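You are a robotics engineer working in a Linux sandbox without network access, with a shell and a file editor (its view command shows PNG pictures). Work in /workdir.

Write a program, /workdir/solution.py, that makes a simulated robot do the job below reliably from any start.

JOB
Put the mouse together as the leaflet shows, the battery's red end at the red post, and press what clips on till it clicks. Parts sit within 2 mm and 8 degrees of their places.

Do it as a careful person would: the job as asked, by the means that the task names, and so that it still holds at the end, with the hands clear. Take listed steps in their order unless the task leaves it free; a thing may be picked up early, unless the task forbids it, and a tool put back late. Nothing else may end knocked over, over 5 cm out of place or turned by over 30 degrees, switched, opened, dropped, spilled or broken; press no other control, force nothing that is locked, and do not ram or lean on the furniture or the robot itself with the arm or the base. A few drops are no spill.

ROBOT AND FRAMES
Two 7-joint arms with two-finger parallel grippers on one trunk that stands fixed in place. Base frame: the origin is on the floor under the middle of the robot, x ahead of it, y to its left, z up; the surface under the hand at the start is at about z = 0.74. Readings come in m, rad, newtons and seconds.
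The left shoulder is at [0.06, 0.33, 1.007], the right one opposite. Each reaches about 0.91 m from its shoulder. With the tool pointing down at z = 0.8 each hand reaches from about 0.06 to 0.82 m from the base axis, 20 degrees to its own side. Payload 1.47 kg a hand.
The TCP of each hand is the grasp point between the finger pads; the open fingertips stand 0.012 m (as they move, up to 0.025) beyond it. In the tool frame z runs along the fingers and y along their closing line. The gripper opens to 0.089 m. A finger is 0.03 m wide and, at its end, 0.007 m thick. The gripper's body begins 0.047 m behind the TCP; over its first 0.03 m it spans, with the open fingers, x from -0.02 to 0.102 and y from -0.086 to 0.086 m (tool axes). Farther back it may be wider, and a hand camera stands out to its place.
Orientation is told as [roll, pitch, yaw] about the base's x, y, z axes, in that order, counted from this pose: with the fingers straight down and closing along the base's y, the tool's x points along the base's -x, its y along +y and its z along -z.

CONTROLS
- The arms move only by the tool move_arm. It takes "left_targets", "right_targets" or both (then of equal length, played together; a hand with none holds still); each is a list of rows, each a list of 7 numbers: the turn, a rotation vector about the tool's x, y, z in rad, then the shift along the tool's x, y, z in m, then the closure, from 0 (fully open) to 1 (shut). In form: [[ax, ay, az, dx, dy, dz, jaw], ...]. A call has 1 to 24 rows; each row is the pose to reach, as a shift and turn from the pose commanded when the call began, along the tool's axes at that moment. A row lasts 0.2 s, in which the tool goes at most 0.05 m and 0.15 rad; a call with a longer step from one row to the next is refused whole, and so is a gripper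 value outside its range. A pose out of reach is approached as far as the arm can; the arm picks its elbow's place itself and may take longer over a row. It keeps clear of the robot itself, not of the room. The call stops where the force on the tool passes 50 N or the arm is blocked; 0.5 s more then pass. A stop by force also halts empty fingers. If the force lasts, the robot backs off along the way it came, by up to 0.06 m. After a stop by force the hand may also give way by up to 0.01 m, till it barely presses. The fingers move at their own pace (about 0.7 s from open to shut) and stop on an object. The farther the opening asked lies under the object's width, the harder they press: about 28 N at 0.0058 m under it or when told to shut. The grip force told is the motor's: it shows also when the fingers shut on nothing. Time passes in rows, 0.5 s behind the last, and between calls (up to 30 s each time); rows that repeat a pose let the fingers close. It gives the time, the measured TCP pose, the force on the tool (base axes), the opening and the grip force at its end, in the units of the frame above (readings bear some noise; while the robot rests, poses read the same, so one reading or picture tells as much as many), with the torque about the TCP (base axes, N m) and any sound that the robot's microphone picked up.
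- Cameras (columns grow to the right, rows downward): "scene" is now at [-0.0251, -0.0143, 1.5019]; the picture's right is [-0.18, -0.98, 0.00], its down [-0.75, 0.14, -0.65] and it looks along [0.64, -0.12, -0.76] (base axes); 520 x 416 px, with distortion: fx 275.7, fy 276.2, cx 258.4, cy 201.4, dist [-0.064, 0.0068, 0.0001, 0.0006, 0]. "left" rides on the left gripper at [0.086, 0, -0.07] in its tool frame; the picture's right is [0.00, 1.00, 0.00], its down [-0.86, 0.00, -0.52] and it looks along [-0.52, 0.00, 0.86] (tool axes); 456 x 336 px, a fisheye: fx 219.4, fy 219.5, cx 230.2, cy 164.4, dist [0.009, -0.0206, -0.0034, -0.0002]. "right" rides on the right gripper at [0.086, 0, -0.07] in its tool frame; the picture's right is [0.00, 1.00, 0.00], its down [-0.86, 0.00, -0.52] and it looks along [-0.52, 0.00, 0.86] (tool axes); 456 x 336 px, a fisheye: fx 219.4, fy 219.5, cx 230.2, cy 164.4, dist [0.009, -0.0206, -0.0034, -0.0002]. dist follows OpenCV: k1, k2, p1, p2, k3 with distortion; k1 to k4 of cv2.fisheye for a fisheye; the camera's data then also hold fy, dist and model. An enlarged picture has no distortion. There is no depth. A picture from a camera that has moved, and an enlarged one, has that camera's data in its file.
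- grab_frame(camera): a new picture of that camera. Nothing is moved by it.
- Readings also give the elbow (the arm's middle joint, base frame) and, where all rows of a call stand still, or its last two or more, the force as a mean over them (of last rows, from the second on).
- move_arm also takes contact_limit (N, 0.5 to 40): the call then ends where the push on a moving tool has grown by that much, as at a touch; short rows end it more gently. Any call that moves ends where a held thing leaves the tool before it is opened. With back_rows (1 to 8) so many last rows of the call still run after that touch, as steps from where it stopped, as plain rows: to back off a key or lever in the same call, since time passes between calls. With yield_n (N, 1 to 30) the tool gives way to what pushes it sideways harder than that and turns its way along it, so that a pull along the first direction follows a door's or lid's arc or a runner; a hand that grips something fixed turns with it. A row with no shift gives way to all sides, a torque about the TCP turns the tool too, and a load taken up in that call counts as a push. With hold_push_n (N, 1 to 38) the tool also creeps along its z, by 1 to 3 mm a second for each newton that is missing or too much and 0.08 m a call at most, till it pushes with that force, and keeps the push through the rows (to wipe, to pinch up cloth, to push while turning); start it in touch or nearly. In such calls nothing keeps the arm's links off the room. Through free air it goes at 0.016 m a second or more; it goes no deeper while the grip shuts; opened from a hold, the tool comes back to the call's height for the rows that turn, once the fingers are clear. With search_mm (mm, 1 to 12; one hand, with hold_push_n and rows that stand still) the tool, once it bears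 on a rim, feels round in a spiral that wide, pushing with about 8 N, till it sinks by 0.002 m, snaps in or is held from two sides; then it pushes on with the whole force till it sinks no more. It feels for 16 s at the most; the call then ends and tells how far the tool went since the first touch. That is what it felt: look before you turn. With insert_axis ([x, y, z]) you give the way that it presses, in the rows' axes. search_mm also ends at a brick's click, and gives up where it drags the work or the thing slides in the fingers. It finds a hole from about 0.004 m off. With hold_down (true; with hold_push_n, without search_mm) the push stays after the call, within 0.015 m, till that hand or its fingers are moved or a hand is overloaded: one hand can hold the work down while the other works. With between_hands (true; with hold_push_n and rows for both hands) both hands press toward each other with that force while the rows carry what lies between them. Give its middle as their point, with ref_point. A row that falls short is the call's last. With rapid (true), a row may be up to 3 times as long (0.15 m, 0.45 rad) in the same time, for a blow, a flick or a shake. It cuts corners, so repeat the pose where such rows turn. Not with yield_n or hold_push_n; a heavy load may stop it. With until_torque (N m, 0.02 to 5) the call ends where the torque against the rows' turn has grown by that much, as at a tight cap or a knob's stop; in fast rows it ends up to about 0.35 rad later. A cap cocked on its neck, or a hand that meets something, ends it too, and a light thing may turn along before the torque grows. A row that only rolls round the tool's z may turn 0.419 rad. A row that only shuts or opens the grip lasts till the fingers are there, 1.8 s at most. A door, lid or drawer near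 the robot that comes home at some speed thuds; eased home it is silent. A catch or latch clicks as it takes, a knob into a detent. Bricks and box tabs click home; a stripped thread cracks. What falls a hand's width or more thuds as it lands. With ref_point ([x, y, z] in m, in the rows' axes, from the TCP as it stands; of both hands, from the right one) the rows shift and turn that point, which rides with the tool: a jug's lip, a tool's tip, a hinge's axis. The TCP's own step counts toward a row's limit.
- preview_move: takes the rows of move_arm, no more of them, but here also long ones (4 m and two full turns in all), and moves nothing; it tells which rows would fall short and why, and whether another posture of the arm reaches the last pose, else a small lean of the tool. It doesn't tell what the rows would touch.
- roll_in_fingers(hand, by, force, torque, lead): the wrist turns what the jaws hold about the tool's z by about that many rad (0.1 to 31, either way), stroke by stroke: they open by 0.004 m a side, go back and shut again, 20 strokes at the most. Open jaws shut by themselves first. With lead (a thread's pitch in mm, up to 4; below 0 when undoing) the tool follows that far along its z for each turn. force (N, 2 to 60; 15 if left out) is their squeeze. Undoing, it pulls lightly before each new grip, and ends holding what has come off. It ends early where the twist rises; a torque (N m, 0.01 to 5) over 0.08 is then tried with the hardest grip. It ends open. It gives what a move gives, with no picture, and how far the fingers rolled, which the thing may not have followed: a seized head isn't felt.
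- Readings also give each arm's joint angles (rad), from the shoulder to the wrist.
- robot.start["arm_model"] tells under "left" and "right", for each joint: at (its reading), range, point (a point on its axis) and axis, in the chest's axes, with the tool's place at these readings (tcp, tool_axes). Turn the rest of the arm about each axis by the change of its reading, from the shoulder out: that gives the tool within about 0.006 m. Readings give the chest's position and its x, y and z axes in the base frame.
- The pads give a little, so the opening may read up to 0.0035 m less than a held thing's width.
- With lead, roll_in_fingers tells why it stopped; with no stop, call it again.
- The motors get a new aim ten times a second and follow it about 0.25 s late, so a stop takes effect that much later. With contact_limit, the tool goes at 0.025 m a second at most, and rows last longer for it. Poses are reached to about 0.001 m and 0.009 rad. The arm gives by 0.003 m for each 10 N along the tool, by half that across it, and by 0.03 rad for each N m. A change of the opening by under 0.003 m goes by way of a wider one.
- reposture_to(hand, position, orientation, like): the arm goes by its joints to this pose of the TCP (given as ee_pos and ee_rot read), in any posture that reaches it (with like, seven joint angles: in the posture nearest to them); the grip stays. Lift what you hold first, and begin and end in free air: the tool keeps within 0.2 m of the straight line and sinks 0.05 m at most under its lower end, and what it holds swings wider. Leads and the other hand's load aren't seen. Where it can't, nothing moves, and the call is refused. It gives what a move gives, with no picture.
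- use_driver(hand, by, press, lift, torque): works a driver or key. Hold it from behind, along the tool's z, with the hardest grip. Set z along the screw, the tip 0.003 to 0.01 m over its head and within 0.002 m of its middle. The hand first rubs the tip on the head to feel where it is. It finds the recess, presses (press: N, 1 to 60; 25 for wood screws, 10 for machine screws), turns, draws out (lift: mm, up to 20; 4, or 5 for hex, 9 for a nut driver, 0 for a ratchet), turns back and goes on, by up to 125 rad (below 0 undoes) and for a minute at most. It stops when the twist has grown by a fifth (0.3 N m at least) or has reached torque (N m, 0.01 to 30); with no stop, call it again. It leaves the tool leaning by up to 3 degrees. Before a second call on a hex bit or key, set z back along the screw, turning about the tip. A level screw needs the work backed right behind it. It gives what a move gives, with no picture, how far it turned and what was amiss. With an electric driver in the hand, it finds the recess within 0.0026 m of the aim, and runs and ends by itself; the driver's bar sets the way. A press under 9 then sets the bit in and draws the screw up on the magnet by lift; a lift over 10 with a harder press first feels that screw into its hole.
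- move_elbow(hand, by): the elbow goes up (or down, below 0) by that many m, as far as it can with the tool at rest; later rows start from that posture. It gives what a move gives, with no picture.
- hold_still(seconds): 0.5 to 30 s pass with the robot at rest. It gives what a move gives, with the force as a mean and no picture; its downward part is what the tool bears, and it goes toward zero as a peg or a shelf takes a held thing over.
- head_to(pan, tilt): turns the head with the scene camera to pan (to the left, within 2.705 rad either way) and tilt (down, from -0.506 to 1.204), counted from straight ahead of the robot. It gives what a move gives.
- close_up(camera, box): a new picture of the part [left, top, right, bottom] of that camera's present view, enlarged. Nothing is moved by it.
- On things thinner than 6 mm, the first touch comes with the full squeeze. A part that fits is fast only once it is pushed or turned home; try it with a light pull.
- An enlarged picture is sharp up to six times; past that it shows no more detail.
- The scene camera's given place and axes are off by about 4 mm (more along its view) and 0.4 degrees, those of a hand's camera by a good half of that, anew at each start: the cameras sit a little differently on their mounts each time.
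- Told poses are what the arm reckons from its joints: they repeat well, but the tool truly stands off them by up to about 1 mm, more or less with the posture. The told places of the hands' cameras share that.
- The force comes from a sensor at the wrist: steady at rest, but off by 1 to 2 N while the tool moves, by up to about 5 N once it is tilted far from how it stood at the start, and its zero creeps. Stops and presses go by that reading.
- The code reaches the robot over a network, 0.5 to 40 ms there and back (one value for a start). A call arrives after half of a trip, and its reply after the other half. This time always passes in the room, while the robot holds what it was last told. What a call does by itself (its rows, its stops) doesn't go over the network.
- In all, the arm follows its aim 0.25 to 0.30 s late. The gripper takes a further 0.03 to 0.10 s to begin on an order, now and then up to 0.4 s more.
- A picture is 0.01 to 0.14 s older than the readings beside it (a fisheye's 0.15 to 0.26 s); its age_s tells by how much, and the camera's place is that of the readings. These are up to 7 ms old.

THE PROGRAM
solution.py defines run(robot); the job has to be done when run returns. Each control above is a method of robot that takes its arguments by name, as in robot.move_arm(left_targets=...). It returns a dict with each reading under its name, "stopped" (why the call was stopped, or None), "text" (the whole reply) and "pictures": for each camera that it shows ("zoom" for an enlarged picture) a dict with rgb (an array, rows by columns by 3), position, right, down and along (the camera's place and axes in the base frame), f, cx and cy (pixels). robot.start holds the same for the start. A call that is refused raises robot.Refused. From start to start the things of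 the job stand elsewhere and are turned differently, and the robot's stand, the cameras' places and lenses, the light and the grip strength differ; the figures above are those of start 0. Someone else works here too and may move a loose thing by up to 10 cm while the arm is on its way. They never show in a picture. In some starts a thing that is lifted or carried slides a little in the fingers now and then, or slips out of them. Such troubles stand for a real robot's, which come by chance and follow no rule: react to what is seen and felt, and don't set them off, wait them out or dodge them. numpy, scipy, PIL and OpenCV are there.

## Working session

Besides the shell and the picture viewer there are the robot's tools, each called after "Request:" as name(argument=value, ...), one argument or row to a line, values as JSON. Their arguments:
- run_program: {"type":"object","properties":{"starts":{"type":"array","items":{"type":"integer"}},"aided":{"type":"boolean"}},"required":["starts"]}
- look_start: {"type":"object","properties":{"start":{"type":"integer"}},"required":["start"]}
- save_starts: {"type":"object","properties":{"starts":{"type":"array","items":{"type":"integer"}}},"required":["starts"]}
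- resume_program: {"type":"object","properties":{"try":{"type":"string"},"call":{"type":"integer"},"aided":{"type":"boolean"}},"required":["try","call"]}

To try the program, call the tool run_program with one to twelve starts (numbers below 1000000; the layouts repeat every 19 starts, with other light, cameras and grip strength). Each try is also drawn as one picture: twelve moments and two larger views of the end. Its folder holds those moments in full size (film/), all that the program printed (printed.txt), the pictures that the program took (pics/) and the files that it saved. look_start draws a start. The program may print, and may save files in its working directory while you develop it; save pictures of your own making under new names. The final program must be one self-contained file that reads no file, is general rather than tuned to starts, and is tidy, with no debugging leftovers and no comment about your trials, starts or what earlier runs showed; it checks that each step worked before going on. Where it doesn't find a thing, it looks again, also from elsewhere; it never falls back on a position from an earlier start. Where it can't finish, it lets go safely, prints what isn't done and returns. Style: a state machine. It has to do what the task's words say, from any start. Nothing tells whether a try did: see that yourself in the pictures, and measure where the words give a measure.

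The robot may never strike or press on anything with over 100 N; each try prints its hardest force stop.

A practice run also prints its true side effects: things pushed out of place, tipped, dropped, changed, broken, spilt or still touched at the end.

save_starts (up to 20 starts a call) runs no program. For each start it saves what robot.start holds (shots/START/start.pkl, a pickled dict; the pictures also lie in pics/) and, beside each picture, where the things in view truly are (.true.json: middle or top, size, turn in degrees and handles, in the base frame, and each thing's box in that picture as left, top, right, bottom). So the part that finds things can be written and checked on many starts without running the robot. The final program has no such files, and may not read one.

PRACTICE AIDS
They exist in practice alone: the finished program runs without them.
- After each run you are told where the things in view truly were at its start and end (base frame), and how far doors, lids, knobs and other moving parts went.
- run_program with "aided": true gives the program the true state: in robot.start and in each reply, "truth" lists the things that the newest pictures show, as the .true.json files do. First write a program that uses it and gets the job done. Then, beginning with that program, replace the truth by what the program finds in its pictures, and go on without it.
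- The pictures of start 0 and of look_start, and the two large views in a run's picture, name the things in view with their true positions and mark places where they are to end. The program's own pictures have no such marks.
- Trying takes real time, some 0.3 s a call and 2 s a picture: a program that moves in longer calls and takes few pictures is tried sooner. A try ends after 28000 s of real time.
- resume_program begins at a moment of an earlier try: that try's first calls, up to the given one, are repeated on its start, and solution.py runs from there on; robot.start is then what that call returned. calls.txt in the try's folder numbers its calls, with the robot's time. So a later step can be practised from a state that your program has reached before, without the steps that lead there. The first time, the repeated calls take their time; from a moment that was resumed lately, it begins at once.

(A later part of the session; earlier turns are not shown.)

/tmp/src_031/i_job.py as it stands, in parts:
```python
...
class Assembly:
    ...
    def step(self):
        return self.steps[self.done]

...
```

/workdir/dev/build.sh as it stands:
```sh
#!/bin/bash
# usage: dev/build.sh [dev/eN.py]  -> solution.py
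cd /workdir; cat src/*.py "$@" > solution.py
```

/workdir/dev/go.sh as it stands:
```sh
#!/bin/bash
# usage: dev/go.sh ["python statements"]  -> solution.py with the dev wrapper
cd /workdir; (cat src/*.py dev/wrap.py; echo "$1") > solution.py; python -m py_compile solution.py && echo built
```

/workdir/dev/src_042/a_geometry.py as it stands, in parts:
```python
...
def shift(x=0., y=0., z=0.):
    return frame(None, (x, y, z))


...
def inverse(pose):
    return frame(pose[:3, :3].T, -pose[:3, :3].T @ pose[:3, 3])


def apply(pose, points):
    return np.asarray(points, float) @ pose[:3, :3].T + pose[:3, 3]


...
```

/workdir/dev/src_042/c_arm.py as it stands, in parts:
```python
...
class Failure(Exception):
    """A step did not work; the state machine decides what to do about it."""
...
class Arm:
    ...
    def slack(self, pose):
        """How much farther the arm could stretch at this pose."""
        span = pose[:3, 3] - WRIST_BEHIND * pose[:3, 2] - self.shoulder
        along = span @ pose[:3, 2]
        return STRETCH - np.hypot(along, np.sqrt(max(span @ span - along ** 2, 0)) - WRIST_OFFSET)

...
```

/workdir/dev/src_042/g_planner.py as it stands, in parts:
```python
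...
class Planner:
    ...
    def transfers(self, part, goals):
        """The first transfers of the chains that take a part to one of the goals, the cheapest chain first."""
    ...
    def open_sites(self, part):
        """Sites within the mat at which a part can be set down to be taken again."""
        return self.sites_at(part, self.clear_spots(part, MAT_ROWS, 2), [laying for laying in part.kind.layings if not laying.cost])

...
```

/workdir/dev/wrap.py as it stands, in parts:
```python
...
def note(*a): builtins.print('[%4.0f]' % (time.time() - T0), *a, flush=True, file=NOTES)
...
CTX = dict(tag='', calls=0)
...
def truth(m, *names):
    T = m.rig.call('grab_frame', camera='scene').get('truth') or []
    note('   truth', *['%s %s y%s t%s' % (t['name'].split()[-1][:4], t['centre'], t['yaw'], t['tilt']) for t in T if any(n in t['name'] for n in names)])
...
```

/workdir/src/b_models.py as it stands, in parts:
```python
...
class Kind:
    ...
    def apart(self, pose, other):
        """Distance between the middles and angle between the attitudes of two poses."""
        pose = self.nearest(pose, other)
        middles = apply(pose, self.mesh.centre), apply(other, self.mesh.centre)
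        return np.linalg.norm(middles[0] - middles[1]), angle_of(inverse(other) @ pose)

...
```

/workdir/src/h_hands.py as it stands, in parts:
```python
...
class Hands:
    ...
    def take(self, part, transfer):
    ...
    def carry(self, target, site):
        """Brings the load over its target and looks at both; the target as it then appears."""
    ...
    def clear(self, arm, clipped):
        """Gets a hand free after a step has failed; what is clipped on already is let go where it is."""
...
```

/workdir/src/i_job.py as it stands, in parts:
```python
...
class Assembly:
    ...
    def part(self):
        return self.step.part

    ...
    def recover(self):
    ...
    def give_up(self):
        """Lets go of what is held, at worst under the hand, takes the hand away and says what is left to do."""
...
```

```bash
cd /workdir && cat > dev/x_putback.py <<'E'
def experiment(m):
    CTX['tag'] = 'x'
    def attempt(k, how):
        m.step = m.steps[k]; part = m.part; m.tally.clear()
        for _ in range(3):
            try:
                state = m.locate
                while state != m.plan: state = state()
                site = m.planner.open_sites(part) if k in (5, 8) else [m.step.site(m.world)]
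                T = m.planner.transfers(part, [m.steps[k].site(m.world)] if k not in (5, 8) else list(site))
                t = min(T, key=lambda t: t.cost + 5 * (k == 11 and t.arm.side == 'left'))
                was = part.pose; m.hands.take(part, t)
                if k == 11: m.hands.carry(t.target, t.site)
                else: m.hands.hover(was @ shift(), 20)
                if how == 'turned':
                    l = m.hands.load; c = apply(inverse(l.held), part.kind.mesh.centre)
                    note('slack there', t.arm.slack(l.source @ l.held))
                if how == 'giveup':
                    hover = m.hands.hover
                    def bad(*a): raise Failure('injected: no way')
                    m.hands.hover = bad; m.give_up(); m.hands.hover = hover
                else: m.recover()
                note('RESULT', k, how, 'load', m.hands.load is not None, 'out', m.pilot.out and m.pilot.out.side, part.kind.apart(part.pose, was)); truth(m, part.kind.name.split()[-1])
                return
            except Failure as f:
                note('failed', k, how, f); m.recover()
    attempt(11, 'turned'); attempt(8, 'plain'); attempt(0, 'plain'); attempt(2, 'giveup')
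CTX['do'] = experiment
RESUME = ('046_start117', 331)
E
dev/go.sh "$(cat dev/x_putback.py)"
```

```text
built
```

Request:
resume_program(
  try="046_start117",
  call=331,
  aided=true,
)

```text
start 117: the program ran to its end; ended at 1016 s after 296 calls; force stops 0; side effects: none; picture: runs/047_start117/film.png
truly, at the start (base frame, m): brass weight middle [0.562, 0.175, 0.759], turned -164.0 degrees; mouse circuit board middle [0.572, 0.132, 0.767], turned -90.0 degrees; mouse battery middle [0.664, 0.104, 0.758], turned 147.0 degrees; white speed button middle [0.471, 0.133, 0.747], turned -91.0 degrees; pink button cover middle [0.553, -0.078, 0.761], turned 43.0 degrees; grey button cover middle [0.773, 0.078, 0.76], turned -37.0 degrees; pink palm shell middle [0.76, -0.249, 0.768], turned -8.0 degrees; green project board middle [0.637, 0.002, 0.753], turned -90.0 degrees; black mouse base middle [0.667, 0.002, 0.761], turned -90.0 degrees; blue t-shirt middle [0.569, 0.464, 0.773], its own corners (two of the hem, then the upper outer ends) [[0.689, 0.427, 0.746], [0.576, 0.526, 0.746], [0.557, 0.5, 0.745], [0.613, 0.389, 0.745]], the middle of its top edge [0.505, 0.488, 0.749], 20% lying open; cream basket middle [0.582, 0.47, 0.77], turned -90.0 degrees; green t-shirt middle [0.57, -0.472, 0.773], its own corners (two of the hem, then the upper outer ends) [[0.689, -0.509, 0.746], [0.577, -0.41, 0.746], [0.557, -0.436, 0.745], [0.613, -0.547, 0.745]], the middle of its top edge [0.505, -0.448, 0.749], 20% lying open
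truly, at the end (base frame, m): brass weight middle [0.562, 0.175, 0.759], turned -75.0 degrees; mouse circuit board middle [0.572, 0.132, 0.767], turned -90.0 degrees; mouse battery middle [0.664, 0.104, 0.758], turned 147.0 degrees; red microswitch middle [0.472, -0.003, 0.745], turned -72.0 degrees; white speed button middle [0.471, 0.133, 0.747], turned -91.0 degrees; pink button cover middle [0.555, -0.076, 0.761], turned 43.0 degrees; grey button cover middle [0.774, 0.079, 0.759], turned -35.0 degrees; pink palm shell middle [0.76, -0.249, 0.768], turned -8.0 degrees; green t-shirt middle [0.57, -0.472, 0.773], its own corners (two of the hem, then the upper outer ends) [[0.689, -0.509, 0.746], [0.577, -0.41, 0.746], [0.557, -0.436, 0.745], [0.613, -0.547, 0.745]], the middle of its top edge [0.505, -0.448, 0.749], 20% lying open; blue t-shirt middle [0.569, 0.464, 0.773], its own corners (two of the hem, then the upper outer ends) [[0.689, 0.427, 0.746], [0.576, 0.526, 0.746], [0.557, 0.5, 0.745], [0.613, 0.389, 0.745]], the middle of its top edge [0.505, 0.488, 0.749], 20% lying open; yellow basket middle [0.582, -0.466, 0.77], turned -90.0 degrees; cream basket middle [0.582, 0.47, 0.77], turned -90.0 degrees
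2 Not done; still to go in: receiver, battery, weight, weight, lens, circuit board, microswitch, microswitch, scroll wheel, speed button, pink cover, grey cover, palm shell.
```

```bash
cd /workdir && cut -c1-220 runs/047_start117/notes.txt
```

```text
[ 347]   located grey cover {2: 3.2} [-85.41  72.58 -12.29] e[-81.5  -2.6  52.9] gap 0.00
[ 376]     sight 0 locate grey cover score 3.1 shift [-0.47 -0.6  -0.08] turn [-0.04 -0.01 -0.01] open 56.8
[ 378]       free  365 miss [0.35 0.51 0.12] F [-0.  -1.5  0.6] 4.0 floor 1.6
[ 381]       touch 366 miss [0.55 0.31 1.42] F [-0.5 -1.1  1.6] 2.0 floor 0.5
[ 391] failed 11 turned the grey cover has slipped out of the fingers
[ 428]   NOT located grey cover {2: 0.0, 3: 0.0, 4: 0.0} [  23.92 -127.14  -12.37] e[-81.5  -3.9 153.6] gap 0.00
[ 428] failed 11 turned the grey cover is not where it was thought to be
[ 471]   located grey cover {2: 3.2} [-89.38  73.19 -12.18] e[-72.7   2.6  53.3] gap 0.00
[ 513]     sight 0 locate grey cover score 3.5 shift [-0.19 -0.11 -0.03] turn [-0.02 -0.02 -0.02] open 54.7
[ 515]       free  449 miss [ 0.13  0.41 -0.2 ] F [-0.2 -0.8  0.6] 4.0 floor 1.2
[ 517]       free  450 miss [0.23 0.41 1.4 ] F [-0.2 -1.   2.5] 2.0 floor 0.5
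[ 530]     sight 0 locate grey cover score 0.0 shift [ 0.42 -0.    1.04] turn [-0.21  0.77  0.22] open 48.5
[ 530] slack there 19.071925683778545
[ 543]       free  469 miss [-0.02  0.19  0.05] F [ 0.3 -0.8  0.9] 3.0 floor 1.1
[ 547] RESULT 11 turned load False out right (np.float64(0.25199694227133684), np.float64(0.0012055699305459195))
[ 547]    truth cove [0.555, -0.076, 0.761] y43.0 t81 cove [0.774, 0.079, 0.759] y-35.0 t71
[ 559]   located scroll wheel {2: 3.6} [125.08  65.15  12.48] e[ 0.   0.  -0.2] gap 2.48
[ 570]   located receiver {2: 4.3} [85.85 55.99  0.  ] e[  0.   -0.  142.8] gap 0.00
[ 578]     sight 0 locate scroll wheel score 5.4 shift [ 0.09  0.   -0.02] turn [0.   0.   0.09] open 25.7
[ 580]       free  502 miss [0.31 0.13 0.6 ] F [ 0.2 -1.   0.8] 4.0 floor 4.8
[ 596]       touch 516 miss [-0.29  0.4   2.65] F [-0.  -1.   1.3] 3.0 floor 3.8
[ 600] RESULT 8 plain load False out right (np.float64(0.45475177394998034), np.float64(0.0063405984285694545))
[ 601]    truth whee [0.732, -0.123, 0.764] y-91.0 t18
[ 611]   located receiver {2: 3.8} [85.83 55.92  0.  ] e[  0.   -0.  143.1] gap 0.00
[ 622]   located scroll wheel {2: 3.7} [125.08  65.17  12.52] e[-0.   0.  -0.4] gap 2.52
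[ 628]     sight 0 locate receiver score 4.2 shift [0.07 0.   0.04] turn [ 0.03 -0.    0.1 ] open 19.6
[ 631]       free  546 miss [ 0.06  0.08 -0.06] F [ 0.3 -1.1  0.4] 4.0 floor 7.4
[ 661]       touch 565 miss [-0.1   0.2  -0.37] F [-0.1 -1.1  0.8] 3.0 floor 7.0
[ 665] RESULT 0 plain load False out right (np.float64(0.4254357196668678), np.float64(0.006571791103654537))
[ 665]    truth rece [0.723, -0.084, 0.759] y53.0 t0
[ 683]   located weight {2: 5.2} [-172.73 -104.97    8.5 ] e[-0.  -0.  95.3] gap 0.00
[ 695]   located circuit board {2: 9.2} [-130.01  -94.92    7.83] e[ 0.   0.  -0.1] gap 7.83
[ 704]     sight 0 locate weight score 4.9 shift [-0.21 -0.04 -0.  ] turn [ 0.   -0.02  0.15] open 17.7
[ 706]       free  602 miss [-0.45  0.07 -0.13] F [-0.5  0.   0.2] 4.0 floor 7.3
[ 718] !!! give_up: injected: no way
[ 729]       free  614 miss [-0.43 -0.4  -0.01] F [-0.4  0.   0.1] 3.0 floor 7.6
[ 742] !!! Not done; still to go in: receiver, battery, weight, weight, lens, circuit board, microswitch, microswitch, scroll wheel, speed button, pink cover, grey cover, palm shell.
[ 742] RESULT 2 giveup load False out None (np.float64(0.37657412209381197), np.float64(0.0028285957949051406))
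[ 742]    truth weig [0.562, 0.175, 0.759] y-75.0 t0
[ 742] end, cpu 81 {'n': 31, 'off': 120, 'y': -424}
```

```bash
cd /workdir && dev/build.sh && python -m py_compile solution.py && cp solution.py dev/final_048.py && rm -rf dev/src_048 && cp -r src dev/src_048 && wc solution.py && head -30 solution.py && grep -n -i -E "open\(|pickle|truth|start [0-9]|run 0|debug|TODO" solution.py
```

```text
  2441  15985 132271 solution.py
"""Assembles the wireless mouse of the leaflet with two arms.

Every part is found with the hand cameras by fitting its shape to the edges of
several enlarged pictures.  A planner picks a grip that clears the neighbours
both where the part lies and where it belongs; a part that lies the wrong way up
or out of reach is set down and taken again first.  A state machine runs the
steps, and each step is checked before the next begins.

Lengths are in millimetres, except in the calls to the robot.
"""
import collections
import functools
import itertools

import cv2
import numpy as np
from scipy.interpolate import CubicSpline
from scipy.ndimage import minimum_filter1d
from scipy.spatial import ConvexHull, cKDTree
from scipy.spatial.transform import Rotation

# ---------------------------------------------------------------- geometry

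DEG = np.pi / 180
EX, EY, EZ = np.eye(3)


def unit(v):
    v = np.asarray(v, float)
    return v / np.maximum(np.linalg.norm(v, axis=-1, keepdims=True), 1e-12)
```

Request:
run_program(
  starts=[150,151,152,153,154,155,156],
  aided=false,
)

```text
start 150: the program ran to its end; ended at 1548 s after 1041 calls; force stops 0; side effects: none; picture: runs/048_start150/film.png
truly, at the start (base frame, m): blue receiver middle [0.537, 0.078, 0.759], turned -105.0 degrees; brass weight middle [0.64, 0.272, 0.759], turned -173.0 degrees; brass weight middle [0.507, 0.126, 0.759], turned 119.0 degrees; mouse circuit board middle [0.572, 0.132, 0.767], turned -90.0 degrees; mouse battery middle [0.754, 0.254, 0.758], turned -50.0 degrees; white speed button middle [0.769, -0.285, 0.763], turned 27.0 degrees; pink button cover middle [0.623, -0.263, 0.761], turned 170.0 degrees; grey button cover middle [0.526, -0.053, 0.761], turned 96.0 degrees; pink palm shell middle [0.666, -0.124, 0.768], turned -105.0 degrees; green project board middle [0.637, 0.002, 0.753], turned -90.0 degrees; green t-shirt middle [0.57, -0.472, 0.773], its own corners (two of the hem, then the upper outer ends) [[0.689, -0.509, 0.746], [0.577, -0.41, 0.746], [0.557, -0.436, 0.745], [0.613, -0.547, 0.745]], the middle of its top edge [0.505, -0.448, 0.749], 20% lying open; black mouse base middle [0.667, 0.002, 0.761], turned -90.0 degrees; blue t-shirt middle [0.569, 0.464, 0.773], its own corners (two of the hem, then the upper outer ends) [[0.689, 0.427, 0.746], [0.576, 0.526, 0.746], [0.557, 0.5, 0.745], [0.613, 0.389, 0.745]], the middle of its top edge [0.505, 0.488, 0.749], 20% lying open; yellow basket middle [0.582, -0.466, 0.77], turned -90.0 degrees; cream basket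 middle [0.582, 0.47, 0.77], turned -90.0 degrees
truly, at the end (base frame, m): brass weight middle [0.65, 0.007, 0.763], turned 135.0 degrees; mouse circuit board middle [0.667, -0.026, 0.768], turned -89.0 degrees; grey scroll wheel middle [0.668, -0.036, 0.773], turned -89.0 degrees; mouse battery middle [0.667, 0.024, 0.762], turned -89.0 degrees; red microswitch middle [0.655, -0.031, 0.766], turned 89.0 degrees; white speed button middle [0.667, -0.014, 0.774], turned 90.0 degrees; pink button cover middle [0.686, -0.031, 0.771], turned -90.0 degrees; grey button cover middle [0.649, -0.031, 0.771], turned -89.0 degrees; pink palm shell middle [0.667, 0.028, 0.772], turned -90.0 degrees; blue t-shirt middle [0.569, 0.464, 0.773], its own corners (two of the hem, then the upper outer ends) [[0.689, 0.427, 0.746], [0.576, 0.526, 0.746], [0.557, 0.5, 0.745], [0.613, 0.389, 0.745]], the middle of its top edge [0.505, 0.488, 0.749], 20% lying open; green t-shirt middle [0.57, -0.472, 0.773], its own corners (two of the hem, then the upper outer ends) [[0.689, -0.509, 0.746], [0.577, -0.41, 0.746], [0.557, -0.436, 0.745], [0.613, -0.547, 0.745]], the middle of its top edge [0.505, -0.448, 0.749], 20% lying open; cream basket middle [0.582, 0.47, 0.77], turned -90.0 degrees; yellow basket middle [0.582, -0.466, 0.77], turned -90.0 degrees
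take: the fingers shut to 0.0 mm on the scroll wheel, not to 6.6 mm
carry: left arm: stopped in row 6 (left hand): the held thing left the tool; the commanded pose is now the measured one
place: the grey cover has slipped out of the fingers
The mouse is put together.

start 151: the program ran to its end; ended at 1589 s after 1083 calls; force stops 0; side effects: none; picture: runs/048_start151/film.png
truly, at the start (base frame, m): blue receiver middle [0.562, -0.094, 0.759], turned -86.0 degrees; brass weight middle [0.659, -0.133, 0.759], turned 107.0 degrees; yellow lens middle [0.67, -0.205, 0.758], turned -33.0 degrees; mouse circuit board middle [0.572, 0.082, 0.767], turned -90.0 degrees; grey scroll wheel middle [0.732, -0.173, 0.764], turned -90.0 degrees; mouse battery middle [0.667, 0.201, 0.758], turned -54.0 degrees; red microswitch middle [0.724, 0.247, 0.756], turned -19.0 degrees; red microswitch middle [0.667, 0.102, 0.756], turned 162.0 degrees; white speed button middle [0.803, 0.036, 0.747], turned 92.0 degrees; pink button cover middle [0.695, 0.047, 0.761], turned -46.0 degrees; grey button cover middle [0.546, -0.254, 0.761], turned 129.0 degrees; pink palm shell middle [0.491, -0.151, 0.764], turned -68.0 degrees; green t-shirt middle [0.57, -0.522, 0.773], its own corners (two of the hem, then the upper outer ends) [[0.689, -0.559, 0.746], [0.577, -0.46, 0.746], [0.557, -0.486, 0.745], [0.613, -0.597, 0.745]], the middle of its top edge [0.505, -0.498, 0.749], 20% lying open; yellow basket middle [0.582, -0.516, 0.77], turned -90.0 degrees; green project board middle [0.637, -0.048, 0.753], turned -90.0 degrees; black mouse base middle [0.667, -0.048, 0.761], turned -90.0 degrees
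truly, at the end (base frame, m): blue receiver middle [0.682, -0.019, 0.763], turned -91.0 degrees; brass weight middle [0.684, -0.043, 0.763], turned 113.0 degrees; yellow lens middle [0.667, -0.064, 0.762], turned 89.0 degrees; mouse circuit board middle [0.667, -0.076, 0.768], turned -90.0 degrees; grey scroll wheel middle [0.667, -0.086, 0.773], turned -90.0 degrees; mouse battery middle [0.668, -0.026, 0.762], turned -90.0 degrees; red microswitch middle [0.68, -0.08, 0.766], turned 90.0 degrees; white speed button middle [0.667, -0.064, 0.774], turned 87.0 degrees; pink button cover middle [0.685, -0.081, 0.771], turned -91.0 degrees; grey button cover middle [0.649, -0.08, 0.771], turned -90.0 degrees; pink palm shell middle [0.668, -0.021, 0.772], turned -89.0 degrees; blue t-shirt middle [0.569, 0.414, 0.773], its own corners (two of the hem, then the upper outer ends) [[0.689, 0.377, 0.746], [0.576, 0.476, 0.746], [0.557, 0.45, 0.745], [0.613, 0.339, 0.745]], the middle of its top edge [0.505, 0.438, 0.749], 20% lying open; green t-shirt middle [0.57, -0.522, 0.773], its own corners (two of the hem, then the upper outer ends) [[0.689, -0.559, 0.746], [0.577, -0.46, 0.746], [0.557, -0.486, 0.745], [0.613, -0.597, 0.745]], the middle of its top edge [0.505, -0.498, 0.749], 20% lying open; cream basket middle [0.582, 0.42, 0.77], turned -90.0 degrees; yellow basket middle [0.582, -0.516, 0.77], turned -90.0 degrees
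take: the fingers shut to 6.8 mm on the microswitch, not to 12.7 mm
locate: the microswitch is not where it was thought to be
The mouse is put together.

start 152: the program ran to its end; ended at 1377 s after 942 calls; force stops 0; side effects: none; picture: runs/048_start152/film.png
truly, at the start (base frame, m): blue receiver middle [0.618, 0.169, 0.759], turned -79.0 degrees; brass weight middle [0.776, 0.12, 0.759], turned 107.0 degrees; brass weight middle [0.683, 0.186, 0.759], turned 17.0 degrees; yellow lens middle [0.464, -0.149, 0.747], turned -3.0 degrees; mouse circuit board middle [0.572, 0.032, 0.767], turned -90.0 degrees; mouse battery middle [0.735, 0.197, 0.758], turned -128.0 degrees; white speed button middle [0.677, -0.262, 0.763], turned 165.0 degrees; pink button cover middle [0.553, -0.232, 0.761], turned 109.0 degrees; grey button cover middle [0.583, -0.065, 0.761], turned 161.0 degrees; pink palm shell middle [0.565, -0.339, 0.768], turned -156.0 degrees; green project board middle [0.637, -0.098, 0.753], turned -90.0 degrees; blue t-shirt middle [0.569, 0.364, 0.773], its own corners (two of the hem, then the upper outer ends) [[0.689, 0.327, 0.746], [0.576, 0.426, 0.746], [0.557, 0.4, 0.745], [0.613, 0.289, 0.745]], the middle of its top edge [0.505, 0.388, 0.749], 20% lying open; black mouse base middle [0.667, -0.098, 0.761], turned -90.0 degrees; cream basket middle [0.582, 0.37, 0.77], turned -90.0 degrees; green t-shirt middle [0.57, -0.572, 0.773], its own corners (two of the hem, then the upper outer ends) [[0.689, -0.609, 0.746], [0.577, -0.51, 0.746], [0.557, -0.536, 0.745], [0.613, -0.647, 0.745]], the middle of its top edge [0.505, -0.548, 0.749], 20% lying open; yellow basket middle [0.582, -0.566, 0.77], turned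 -90.0 degrees
truly, at the end (base frame, m): yellow lens middle [0.667, -0.115, 0.762], turned 90.0 degrees; mouse circuit board middle [0.667, -0.127, 0.768], turned -90.0 degrees; grey scroll wheel middle [0.668, -0.137, 0.773], turned -90.0 degrees; mouse battery middle [0.667, -0.077, 0.762], turned -90.0 degrees; red microswitch middle [0.654, -0.131, 0.766], turned -91.0 degrees; white speed button middle [0.667, -0.115, 0.774], turned -91.0 degrees; pink button cover middle [0.686, -0.131, 0.771], turned -89.0 degrees; grey button cover middle [0.649, -0.131, 0.771], turned -90.0 degrees; pink palm shell middle [0.667, -0.072, 0.772], turned -90.0 degrees; blue t-shirt middle [0.569, 0.364, 0.773], its own corners (two of the hem, then the upper outer ends) [[0.689, 0.327, 0.746], [0.576, 0.426, 0.746], [0.557, 0.4, 0.745], [0.613, 0.289, 0.745]], the middle of its top edge [0.505, 0.388, 0.749], 20% lying open; cream basket middle [0.582, 0.37, 0.77], turned -90.0 degrees; green t-shirt middle [0.57, -0.572, 0.773], its own corners (two of the hem, then the upper outer ends) [[0.689, -0.609, 0.746], [0.577, -0.51, 0.746], [0.557, -0.536, 0.745], [0.613, -0.647, 0.745]], the middle of its top edge [0.505, -0.548, 0.749], 20% lying open; yellow basket middle [0.582, -0.566, 0.77], turned -90.0 degrees
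The mouse is put together.

start 153: the program ran to its end; ended at 1343 s after 928 calls; force stops 0; side effects: none; picture: runs/048_start153/film.png
truly, at the start (base frame, m): blue receiver middle [0.775, -0.312, 0.759], turned -12.0 degrees; yellow lens middle [0.464, -0.215, 0.747], turned 52.0 degrees; mouse circuit board middle [0.572, 0.032, 0.767], turned -90.0 degrees; grey scroll wheel middle [0.732, -0.223, 0.764], turned -90.0 degrees; mouse battery middle [0.703, 0.048, 0.758], turned 94.0 degrees; white speed button middle [0.772, -0.176, 0.763], turned 142.0 degrees; pink button cover middle [0.546, -0.143, 0.761], turned -23.0 degrees; grey button cover middle [0.481, -0.088, 0.753], turned 86.0 degrees; pink palm shell middle [0.564, -0.214, 0.768], turned 113.0 degrees; blue t-shirt middle [0.569, 0.364, 0.773], its own corners (two of the hem, then the upper outer ends) [[0.689, 0.327, 0.746], [0.576, 0.426, 0.746], [0.557, 0.4, 0.745], [0.613, 0.289, 0.745]], the middle of its top edge [0.505, 0.388, 0.749], 20% lying open; cream basket middle [0.582, 0.37, 0.77], turned -90.0 degrees; green project board middle [0.637, -0.098, 0.753], turned -90.0 degrees; black mouse base middle [0.667, -0.098, 0.761], turned -90.0 degrees; green t-shirt middle [0.57, -0.572, 0.773], its own corners (two of the hem, then the upper outer ends) [[0.689, -0.609, 0.746], [0.577, -0.51, 0.746], [0.557, -0.536, 0.745], [0.613, -0.647, 0.745]], the middle of its top edge [0.505, -0.548, 0.749], 20% lying open; yellow basket middle [0.582, -0.566, 0.77], turned -90.0 degrees
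truly, at the end (base frame, m): blue receiver middle [0.681, -0.069, 0.763], turned 90.0 degrees; brass weight middle [0.65, -0.093, 0.763], turned -42.0 degrees; yellow lens middle [0.667, -0.115, 0.762], turned 90.0 degrees; mouse circuit board middle [0.667, -0.127, 0.768], turned -90.0 degrees; grey scroll wheel middle [0.667, -0.137, 0.773], turned -90.0 degrees; mouse battery middle [0.667, -0.076, 0.763], turned -91.0 degrees; red microswitch middle [0.654, -0.131, 0.766], turned -90.0 degrees; white speed button middle [0.667, -0.115, 0.774], turned -90.0 degrees; pink button cover middle [0.685, -0.131, 0.771], turned -91.0 degrees; grey button cover middle [0.648, -0.13, 0.771], turned -90.0 degrees; pink palm shell middle [0.667, -0.072, 0.772], turned -90.0 degrees; blue t-shirt middle [0.569, 0.364, 0.773], its own corners (two of the hem, then the upper outer ends) [[0.689, 0.327, 0.746], [0.576, 0.426, 0.746], [0.557, 0.4, 0.745], [0.613, 0.289, 0.745]], the middle of its top edge [0.505, 0.388, 0.749], 20% lying open; cream basket middle [0.582, 0.37, 0.77], turned -90.0 degrees; green t-shirt middle [0.57, -0.572, 0.773], its own corners (two of the hem, then the upper outer ends) [[0.689, -0.609, 0.746], [0.577, -0.51, 0.746], [0.557, -0.536, 0.745], [0.613, -0.647, 0.745]], the middle of its top edge [0.505, -0.548, 0.749], 20% lying open; yellow basket middle [0.582, -0.566, 0.77], turned -90.0 degrees
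The mouse is put together.

start 154: the program ran to its end; ended at 1695 s after 1137 calls; force stops 0; side effects: none; picture: runs/048_start154/film.png
truly, at the start (base frame, m): blue receiver middle [0.635, -0.209, 0.759], turned 41.0 degrees; brass weight middle [0.48, -0.034, 0.746], turned -89.0 degrees; brass weight middle [0.515, 0.014, 0.759], turned 176.0 degrees; yellow lens middle [0.621, 0.15, 0.758], turned -93.0 degrees; mouse circuit board middle [0.572, 0.032, 0.767], turned -90.0 degrees; grey scroll wheel middle [0.732, -0.223, 0.764], turned -90.0 degrees; mouse battery middle [0.775, 0.189, 0.758], turned 35.0 degrees; white speed button middle [0.718, 0.054, 0.763], turned 156.0 degrees; pink button cover middle [0.756, -0.13, 0.761], turned 127.0 degrees; grey button cover middle [0.622, -0.254, 0.761], turned 16.0 degrees; pink palm shell middle [0.745, -0.323, 0.768], turned -132.0 degrees; blue t-shirt middle [0.569, 0.364, 0.773], its own corners (two of the hem, then the upper outer ends) [[0.689, 0.327, 0.746], [0.576, 0.426, 0.746], [0.557, 0.4, 0.745], [0.613, 0.289, 0.745]], the middle of its top edge [0.505, 0.388, 0.749], 20% lying open; green project board middle [0.637, -0.098, 0.753], turned -90.0 degrees; black mouse base middle [0.667, -0.098, 0.761], turned -90.0 degrees; cream basket middle [0.582, 0.37, 0.77], turned -90.0 degrees
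truly, at the end (base frame, m): blue receiver middle [0.682, -0.069, 0.763], turned 89.0 degrees; brass weight middle [0.684, -0.093, 0.763], turned -179.0 degrees; brass weight middle [0.651, -0.092, 0.763], turned 146.0 degrees; yellow lens middle [0.667, -0.115, 0.762], turned 89.0 degrees; mouse circuit board middle [0.667, -0.127, 0.768], turned -90.0 degrees; grey scroll wheel middle [0.667, -0.137, 0.773], turned -90.0 degrees; mouse battery middle [0.668, -0.076, 0.762], turned -92.0 degrees; red microswitch middle [0.68, -0.131, 0.766], turned 90.0 degrees; white speed button middle [0.667, -0.115, 0.774], turned 89.0 degrees; pink button cover middle [0.685, -0.131, 0.771], turned -91.0 degrees; grey button cover middle [0.649, -0.13, 0.771], turned -90.0 degrees; pink palm shell middle [0.668, -0.071, 0.772], turned -91.0 degrees; blue t-shirt middle [0.569, 0.364, 0.773], its own corners (two of the hem, then the upper outer ends) [[0.689, 0.327, 0.746], [0.576, 0.426, 0.746], [0.557, 0.4, 0.745], [0.613, 0.289, 0.745]], the middle of its top edge [0.505, 0.388, 0.749], 20% lying open; cream basket middle [0.582, 0.37, 0.77], turned -90.0 degrees; green t-shirt middle [0.57, -0.572, 0.773], its own corners (two of the hem, then the upper outer ends) [[0.689, -0.609, 0.746], [0.577, -0.51, 0.746], [0.557, -0.536, 0.745], [0.613, -0.647, 0.745]], the middle of its top edge [0.505, -0.548, 0.749], 20% lying open; yellow basket middle [0.582, -0.566, 0.77], turned -90.0 degrees
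take: the weight is not where it was seen
locate: the weight is not where it was thought to be
carry: right arm: stopped in row 1 (right hand): the held thing left the tool; the commanded pose is now the measured one
take: right arm: stopped in row 2 (right hand): the held thing left the tool; the commanded pose is now the measured one
take: right arm: stopped in row 1 (right hand): the held thing left the tool; the commanded pose is now the measured one
The mouse is put together.

start 155: the program ran to its end; ended at 1710 s after 1097 calls; force stops 0; side effects: none; picture: runs/048_start155/film.png
truly, at the start (base frame, m): brass weight middle [0.562, 0.175, 0.759], turned -164.0 degrees; yellow lens middle [0.762, 0.179, 0.758], turned -158.0 degrees; mouse circuit board middle [0.572, 0.132, 0.767], turned -90.0 degrees; grey scroll wheel middle [0.732, -0.123, 0.764], turned -90.0 degrees; mouse battery middle [0.664, 0.104, 0.758], turned 147.0 degrees; red microswitch middle [0.472, -0.003, 0.745], turned -72.0 degrees; white speed button middle [0.471, 0.133, 0.747], turned -91.0 degrees; pink button cover middle [0.553, -0.078, 0.761], turned 43.0 degrees; grey button cover middle [0.773, 0.078, 0.76], turned -37.0 degrees; pink palm shell middle [0.76, -0.249, 0.768], turned -8.0 degrees; green project board middle [0.637, 0.002, 0.753], turned -90.0 degrees; black mouse base middle [0.667, 0.002, 0.761], turned -90.0 degrees; green t-shirt middle [0.57, -0.472, 0.773], its own corners (two of the hem, then the upper outer ends) [[0.689, -0.509, 0.746], [0.577, -0.41, 0.746], [0.557, -0.436, 0.745], [0.613, -0.547, 0.745]], the middle of its top edge [0.505, -0.448, 0.749], 20% lying open; yellow basket middle [0.582, -0.466, 0.77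], turned -90.0 degrees; blue t-shirt middle [0.569, 0.464, 0.773], its own corners (two of the hem, then the upper outer ends) [[0.689, 0.427, 0.746], [0.576, 0.526, 0.746], [0.557, 0.5, 0.745], [0.613, 0.389, 0.745]], the middle of its top edge [0.505, 0.488, 0.749], 20% lying open; cream basket middle [0.582, 0.47, 0.77], turned -90.0 degrees
truly, at the end (base frame, m): brass weight middle [0.683, 0.007, 0.763], turned -165.0 degrees; mouse circuit board middle [0.667, -0.027, 0.768], turned -90.0 degrees; grey scroll wheel middle [0.667, -0.037, 0.773], turned -90.0 degrees; mouse battery middle [0.667, 0.024, 0.762], turned -91.0 degrees; red microswitch middle [0.654, -0.031, 0.766], turned 90.0 degrees; white speed button middle [0.667, -0.015, 0.774], turned 90.0 degrees; pink button cover middle [0.685, -0.031, 0.771], turned -89.0 degrees; grey button cover middle [0.648, -0.031, 0.771], turned -90.0 degrees; pink palm shell middle [0.667, 0.028, 0.772], turned -90.0 degrees; green t-shirt middle [0.57, -0.472, 0.773], its own corners (two of the hem, then the upper outer ends) [[0.689, -0.509, 0.746], [0.577, -0.41, 0.746], [0.557, -0.436, 0.745], [0.613, -0.547, 0.745]], the middle of its top edge [0.505, -0.448, 0.749], 20% lying open; blue t-shirt middle [0.569, 0.464, 0.773], its own corners (two of the hem, then the upper outer ends) [[0.689, 0.427, 0.746], [0.576, 0.526, 0.746], [0.557, 0.5, 0.745], [0.613, 0.389, 0.745]], the middle of its top edge [0.505, 0.488, 0.749], 20% lying open; yellow basket middle [0.582, -0.466, 0.77], turned -90.0 degrees; cream basket middle [0.582, 0.47, 0.77], turned -90.0 degrees
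The mouse is put together.

start 156: the program ran to its end; ended at 3176 s after 1685 calls; force stops 0; side effects: none; picture: runs/048_start156/film.png
truly, at the start (base frame, m): blue receiver middle [0.53, 0.078, 0.748], turned -168.0 degrees; brass weight middle [0.651, 0.103, 0.759], turned -30.0 degrees; yellow lens middle [0.679, 0.217, 0.758], turned 37.0 degrees; mouse circuit board middle [0.622, 0.182, 0.767], turned -90.0 degrees; grey scroll wheel middle [0.782, -0.073, 0.764], turned -90.0 degrees; mouse battery middle [0.74, 0.327, 0.758], turned -9.0 degrees; white speed button middle [0.588, -0.024, 0.763], turned -23.0 degrees; pink button cover middle [0.666, -0.211, 0.761], turned 57.0 degrees; grey button cover middle [0.722, -0.036, 0.761], turned 54.0 degrees; pink palm shell middle [0.518, 0.188, 0.764], turned 133.0 degrees; blue t-shirt middle [0.619, 0.514, 0.773], its own corners (two of the hem, then the upper outer ends) [[0.739, 0.477, 0.746], [0.626, 0.576, 0.746], [0.607, 0.55, 0.745], [0.663, 0.439, 0.745]], the middle of its top edge [0.555, 0.538, 0.749], 20% lying open; cream basket middle [0.632, 0.52, 0.77], turned -90.0 degrees
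truly, at the end (base frame, m): blue receiver middle [0.731, 0.082, 0.763], turned -90.0 degrees; brass weight middle [0.7, 0.058, 0.763], turned -138.0 degrees; brass weight middle [0.734, 0.058, 0.763], turned -12.0 degrees; yellow lens middle [0.717, 0.036, 0.762], turned -90.0 degrees; mouse circuit board middle [0.718, 0.024, 0.768], turned -90.0 degrees; grey scroll wheel middle [0.64, -0.026, 0.758], turned 110.0 degrees; mouse battery middle [0.717, 0.074, 0.762], turned -90.0 degrees; red microswitch middle [0.731, 0.02, 0.766], turned 90.0 degrees; red microswitch middle [0.705, 0.02, 0.766], turned -90.0 degrees; white speed button middle [0.588, -0.024, 0.763], turned -23.0 degrees; pink button cover middle [0.666, -0.211, 0.761], turned 57.0 degrees; grey button cover middle [0.722, -0.036, 0.761], turned 54.0 degrees; pink palm shell middle [0.518, 0.188, 0.764], turned 134.0 degrees; green t-shirt middle [0.62, -0.422, 0.773], its own corners (two of the hem, then the upper outer ends) [[0.739, -0.459, 0.746], [0.627, -0.36, 0.746], [0.607, -0.386, 0.745], [0.663, -0.497, 0.745]], the middle of its top edge [0.555, -0.398, 0.749], 20% lying open; blue t-shirt middle [0.619, 0.514, 0.773], its own corners (two of the hem, then the upper outer ends) [[0.739, 0.477, 0.746], [0.626, 0.576, 0.746], [0.607, 0.55, 0.745], [0.663, 0.439, 0.745]], the middle of its top edge [0.555, 0.538, 0.749], 20% lying open; yellow basket middle [0.632, -0.416, 0.77], turned -90.0 degrees
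take: the scroll wheel is not where it was seen
locate: the scroll wheel is not where it was thought to be
locate: the scroll wheel is not where it was thought to be
find: the scroll wheel is not to be seen
locate: the scroll wheel is not where it was thought to be
locate: the scroll wheel is not where it was thought to be
locate: the scroll wheel is not where it was thought to be
find: the scroll wheel is not to be seen
locate: the scroll wheel is not where it was thought to be
locate: the scroll wheel is not where it was thought to be
locate: the scroll wheel is not where it was thought to be
find: the scroll wheel is not to be seen
locate: the scroll wheel is not where it was thought to be
locate: the scroll wheel is not where it was thought to be
locate: the scroll wheel is not where it was thought to be
find: the scroll wheel is not to be seen
locate: the scroll wheel is not where it was thought to be
locate: the scroll wheel is not where it was thought to be
locate: the scroll wheel is not where it was thought to be
find: the scroll wheel is not to be seen
locate: the scroll wheel is not where it was thought to be
locate: the scroll wheel is not where it was thought to be
locate: the scroll wheel is not where it was thought to be
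find: the scroll wheel is not to be seen
Not done; still to go in: scroll wheel, speed button, pink cover, grey cover, palm shell.
```

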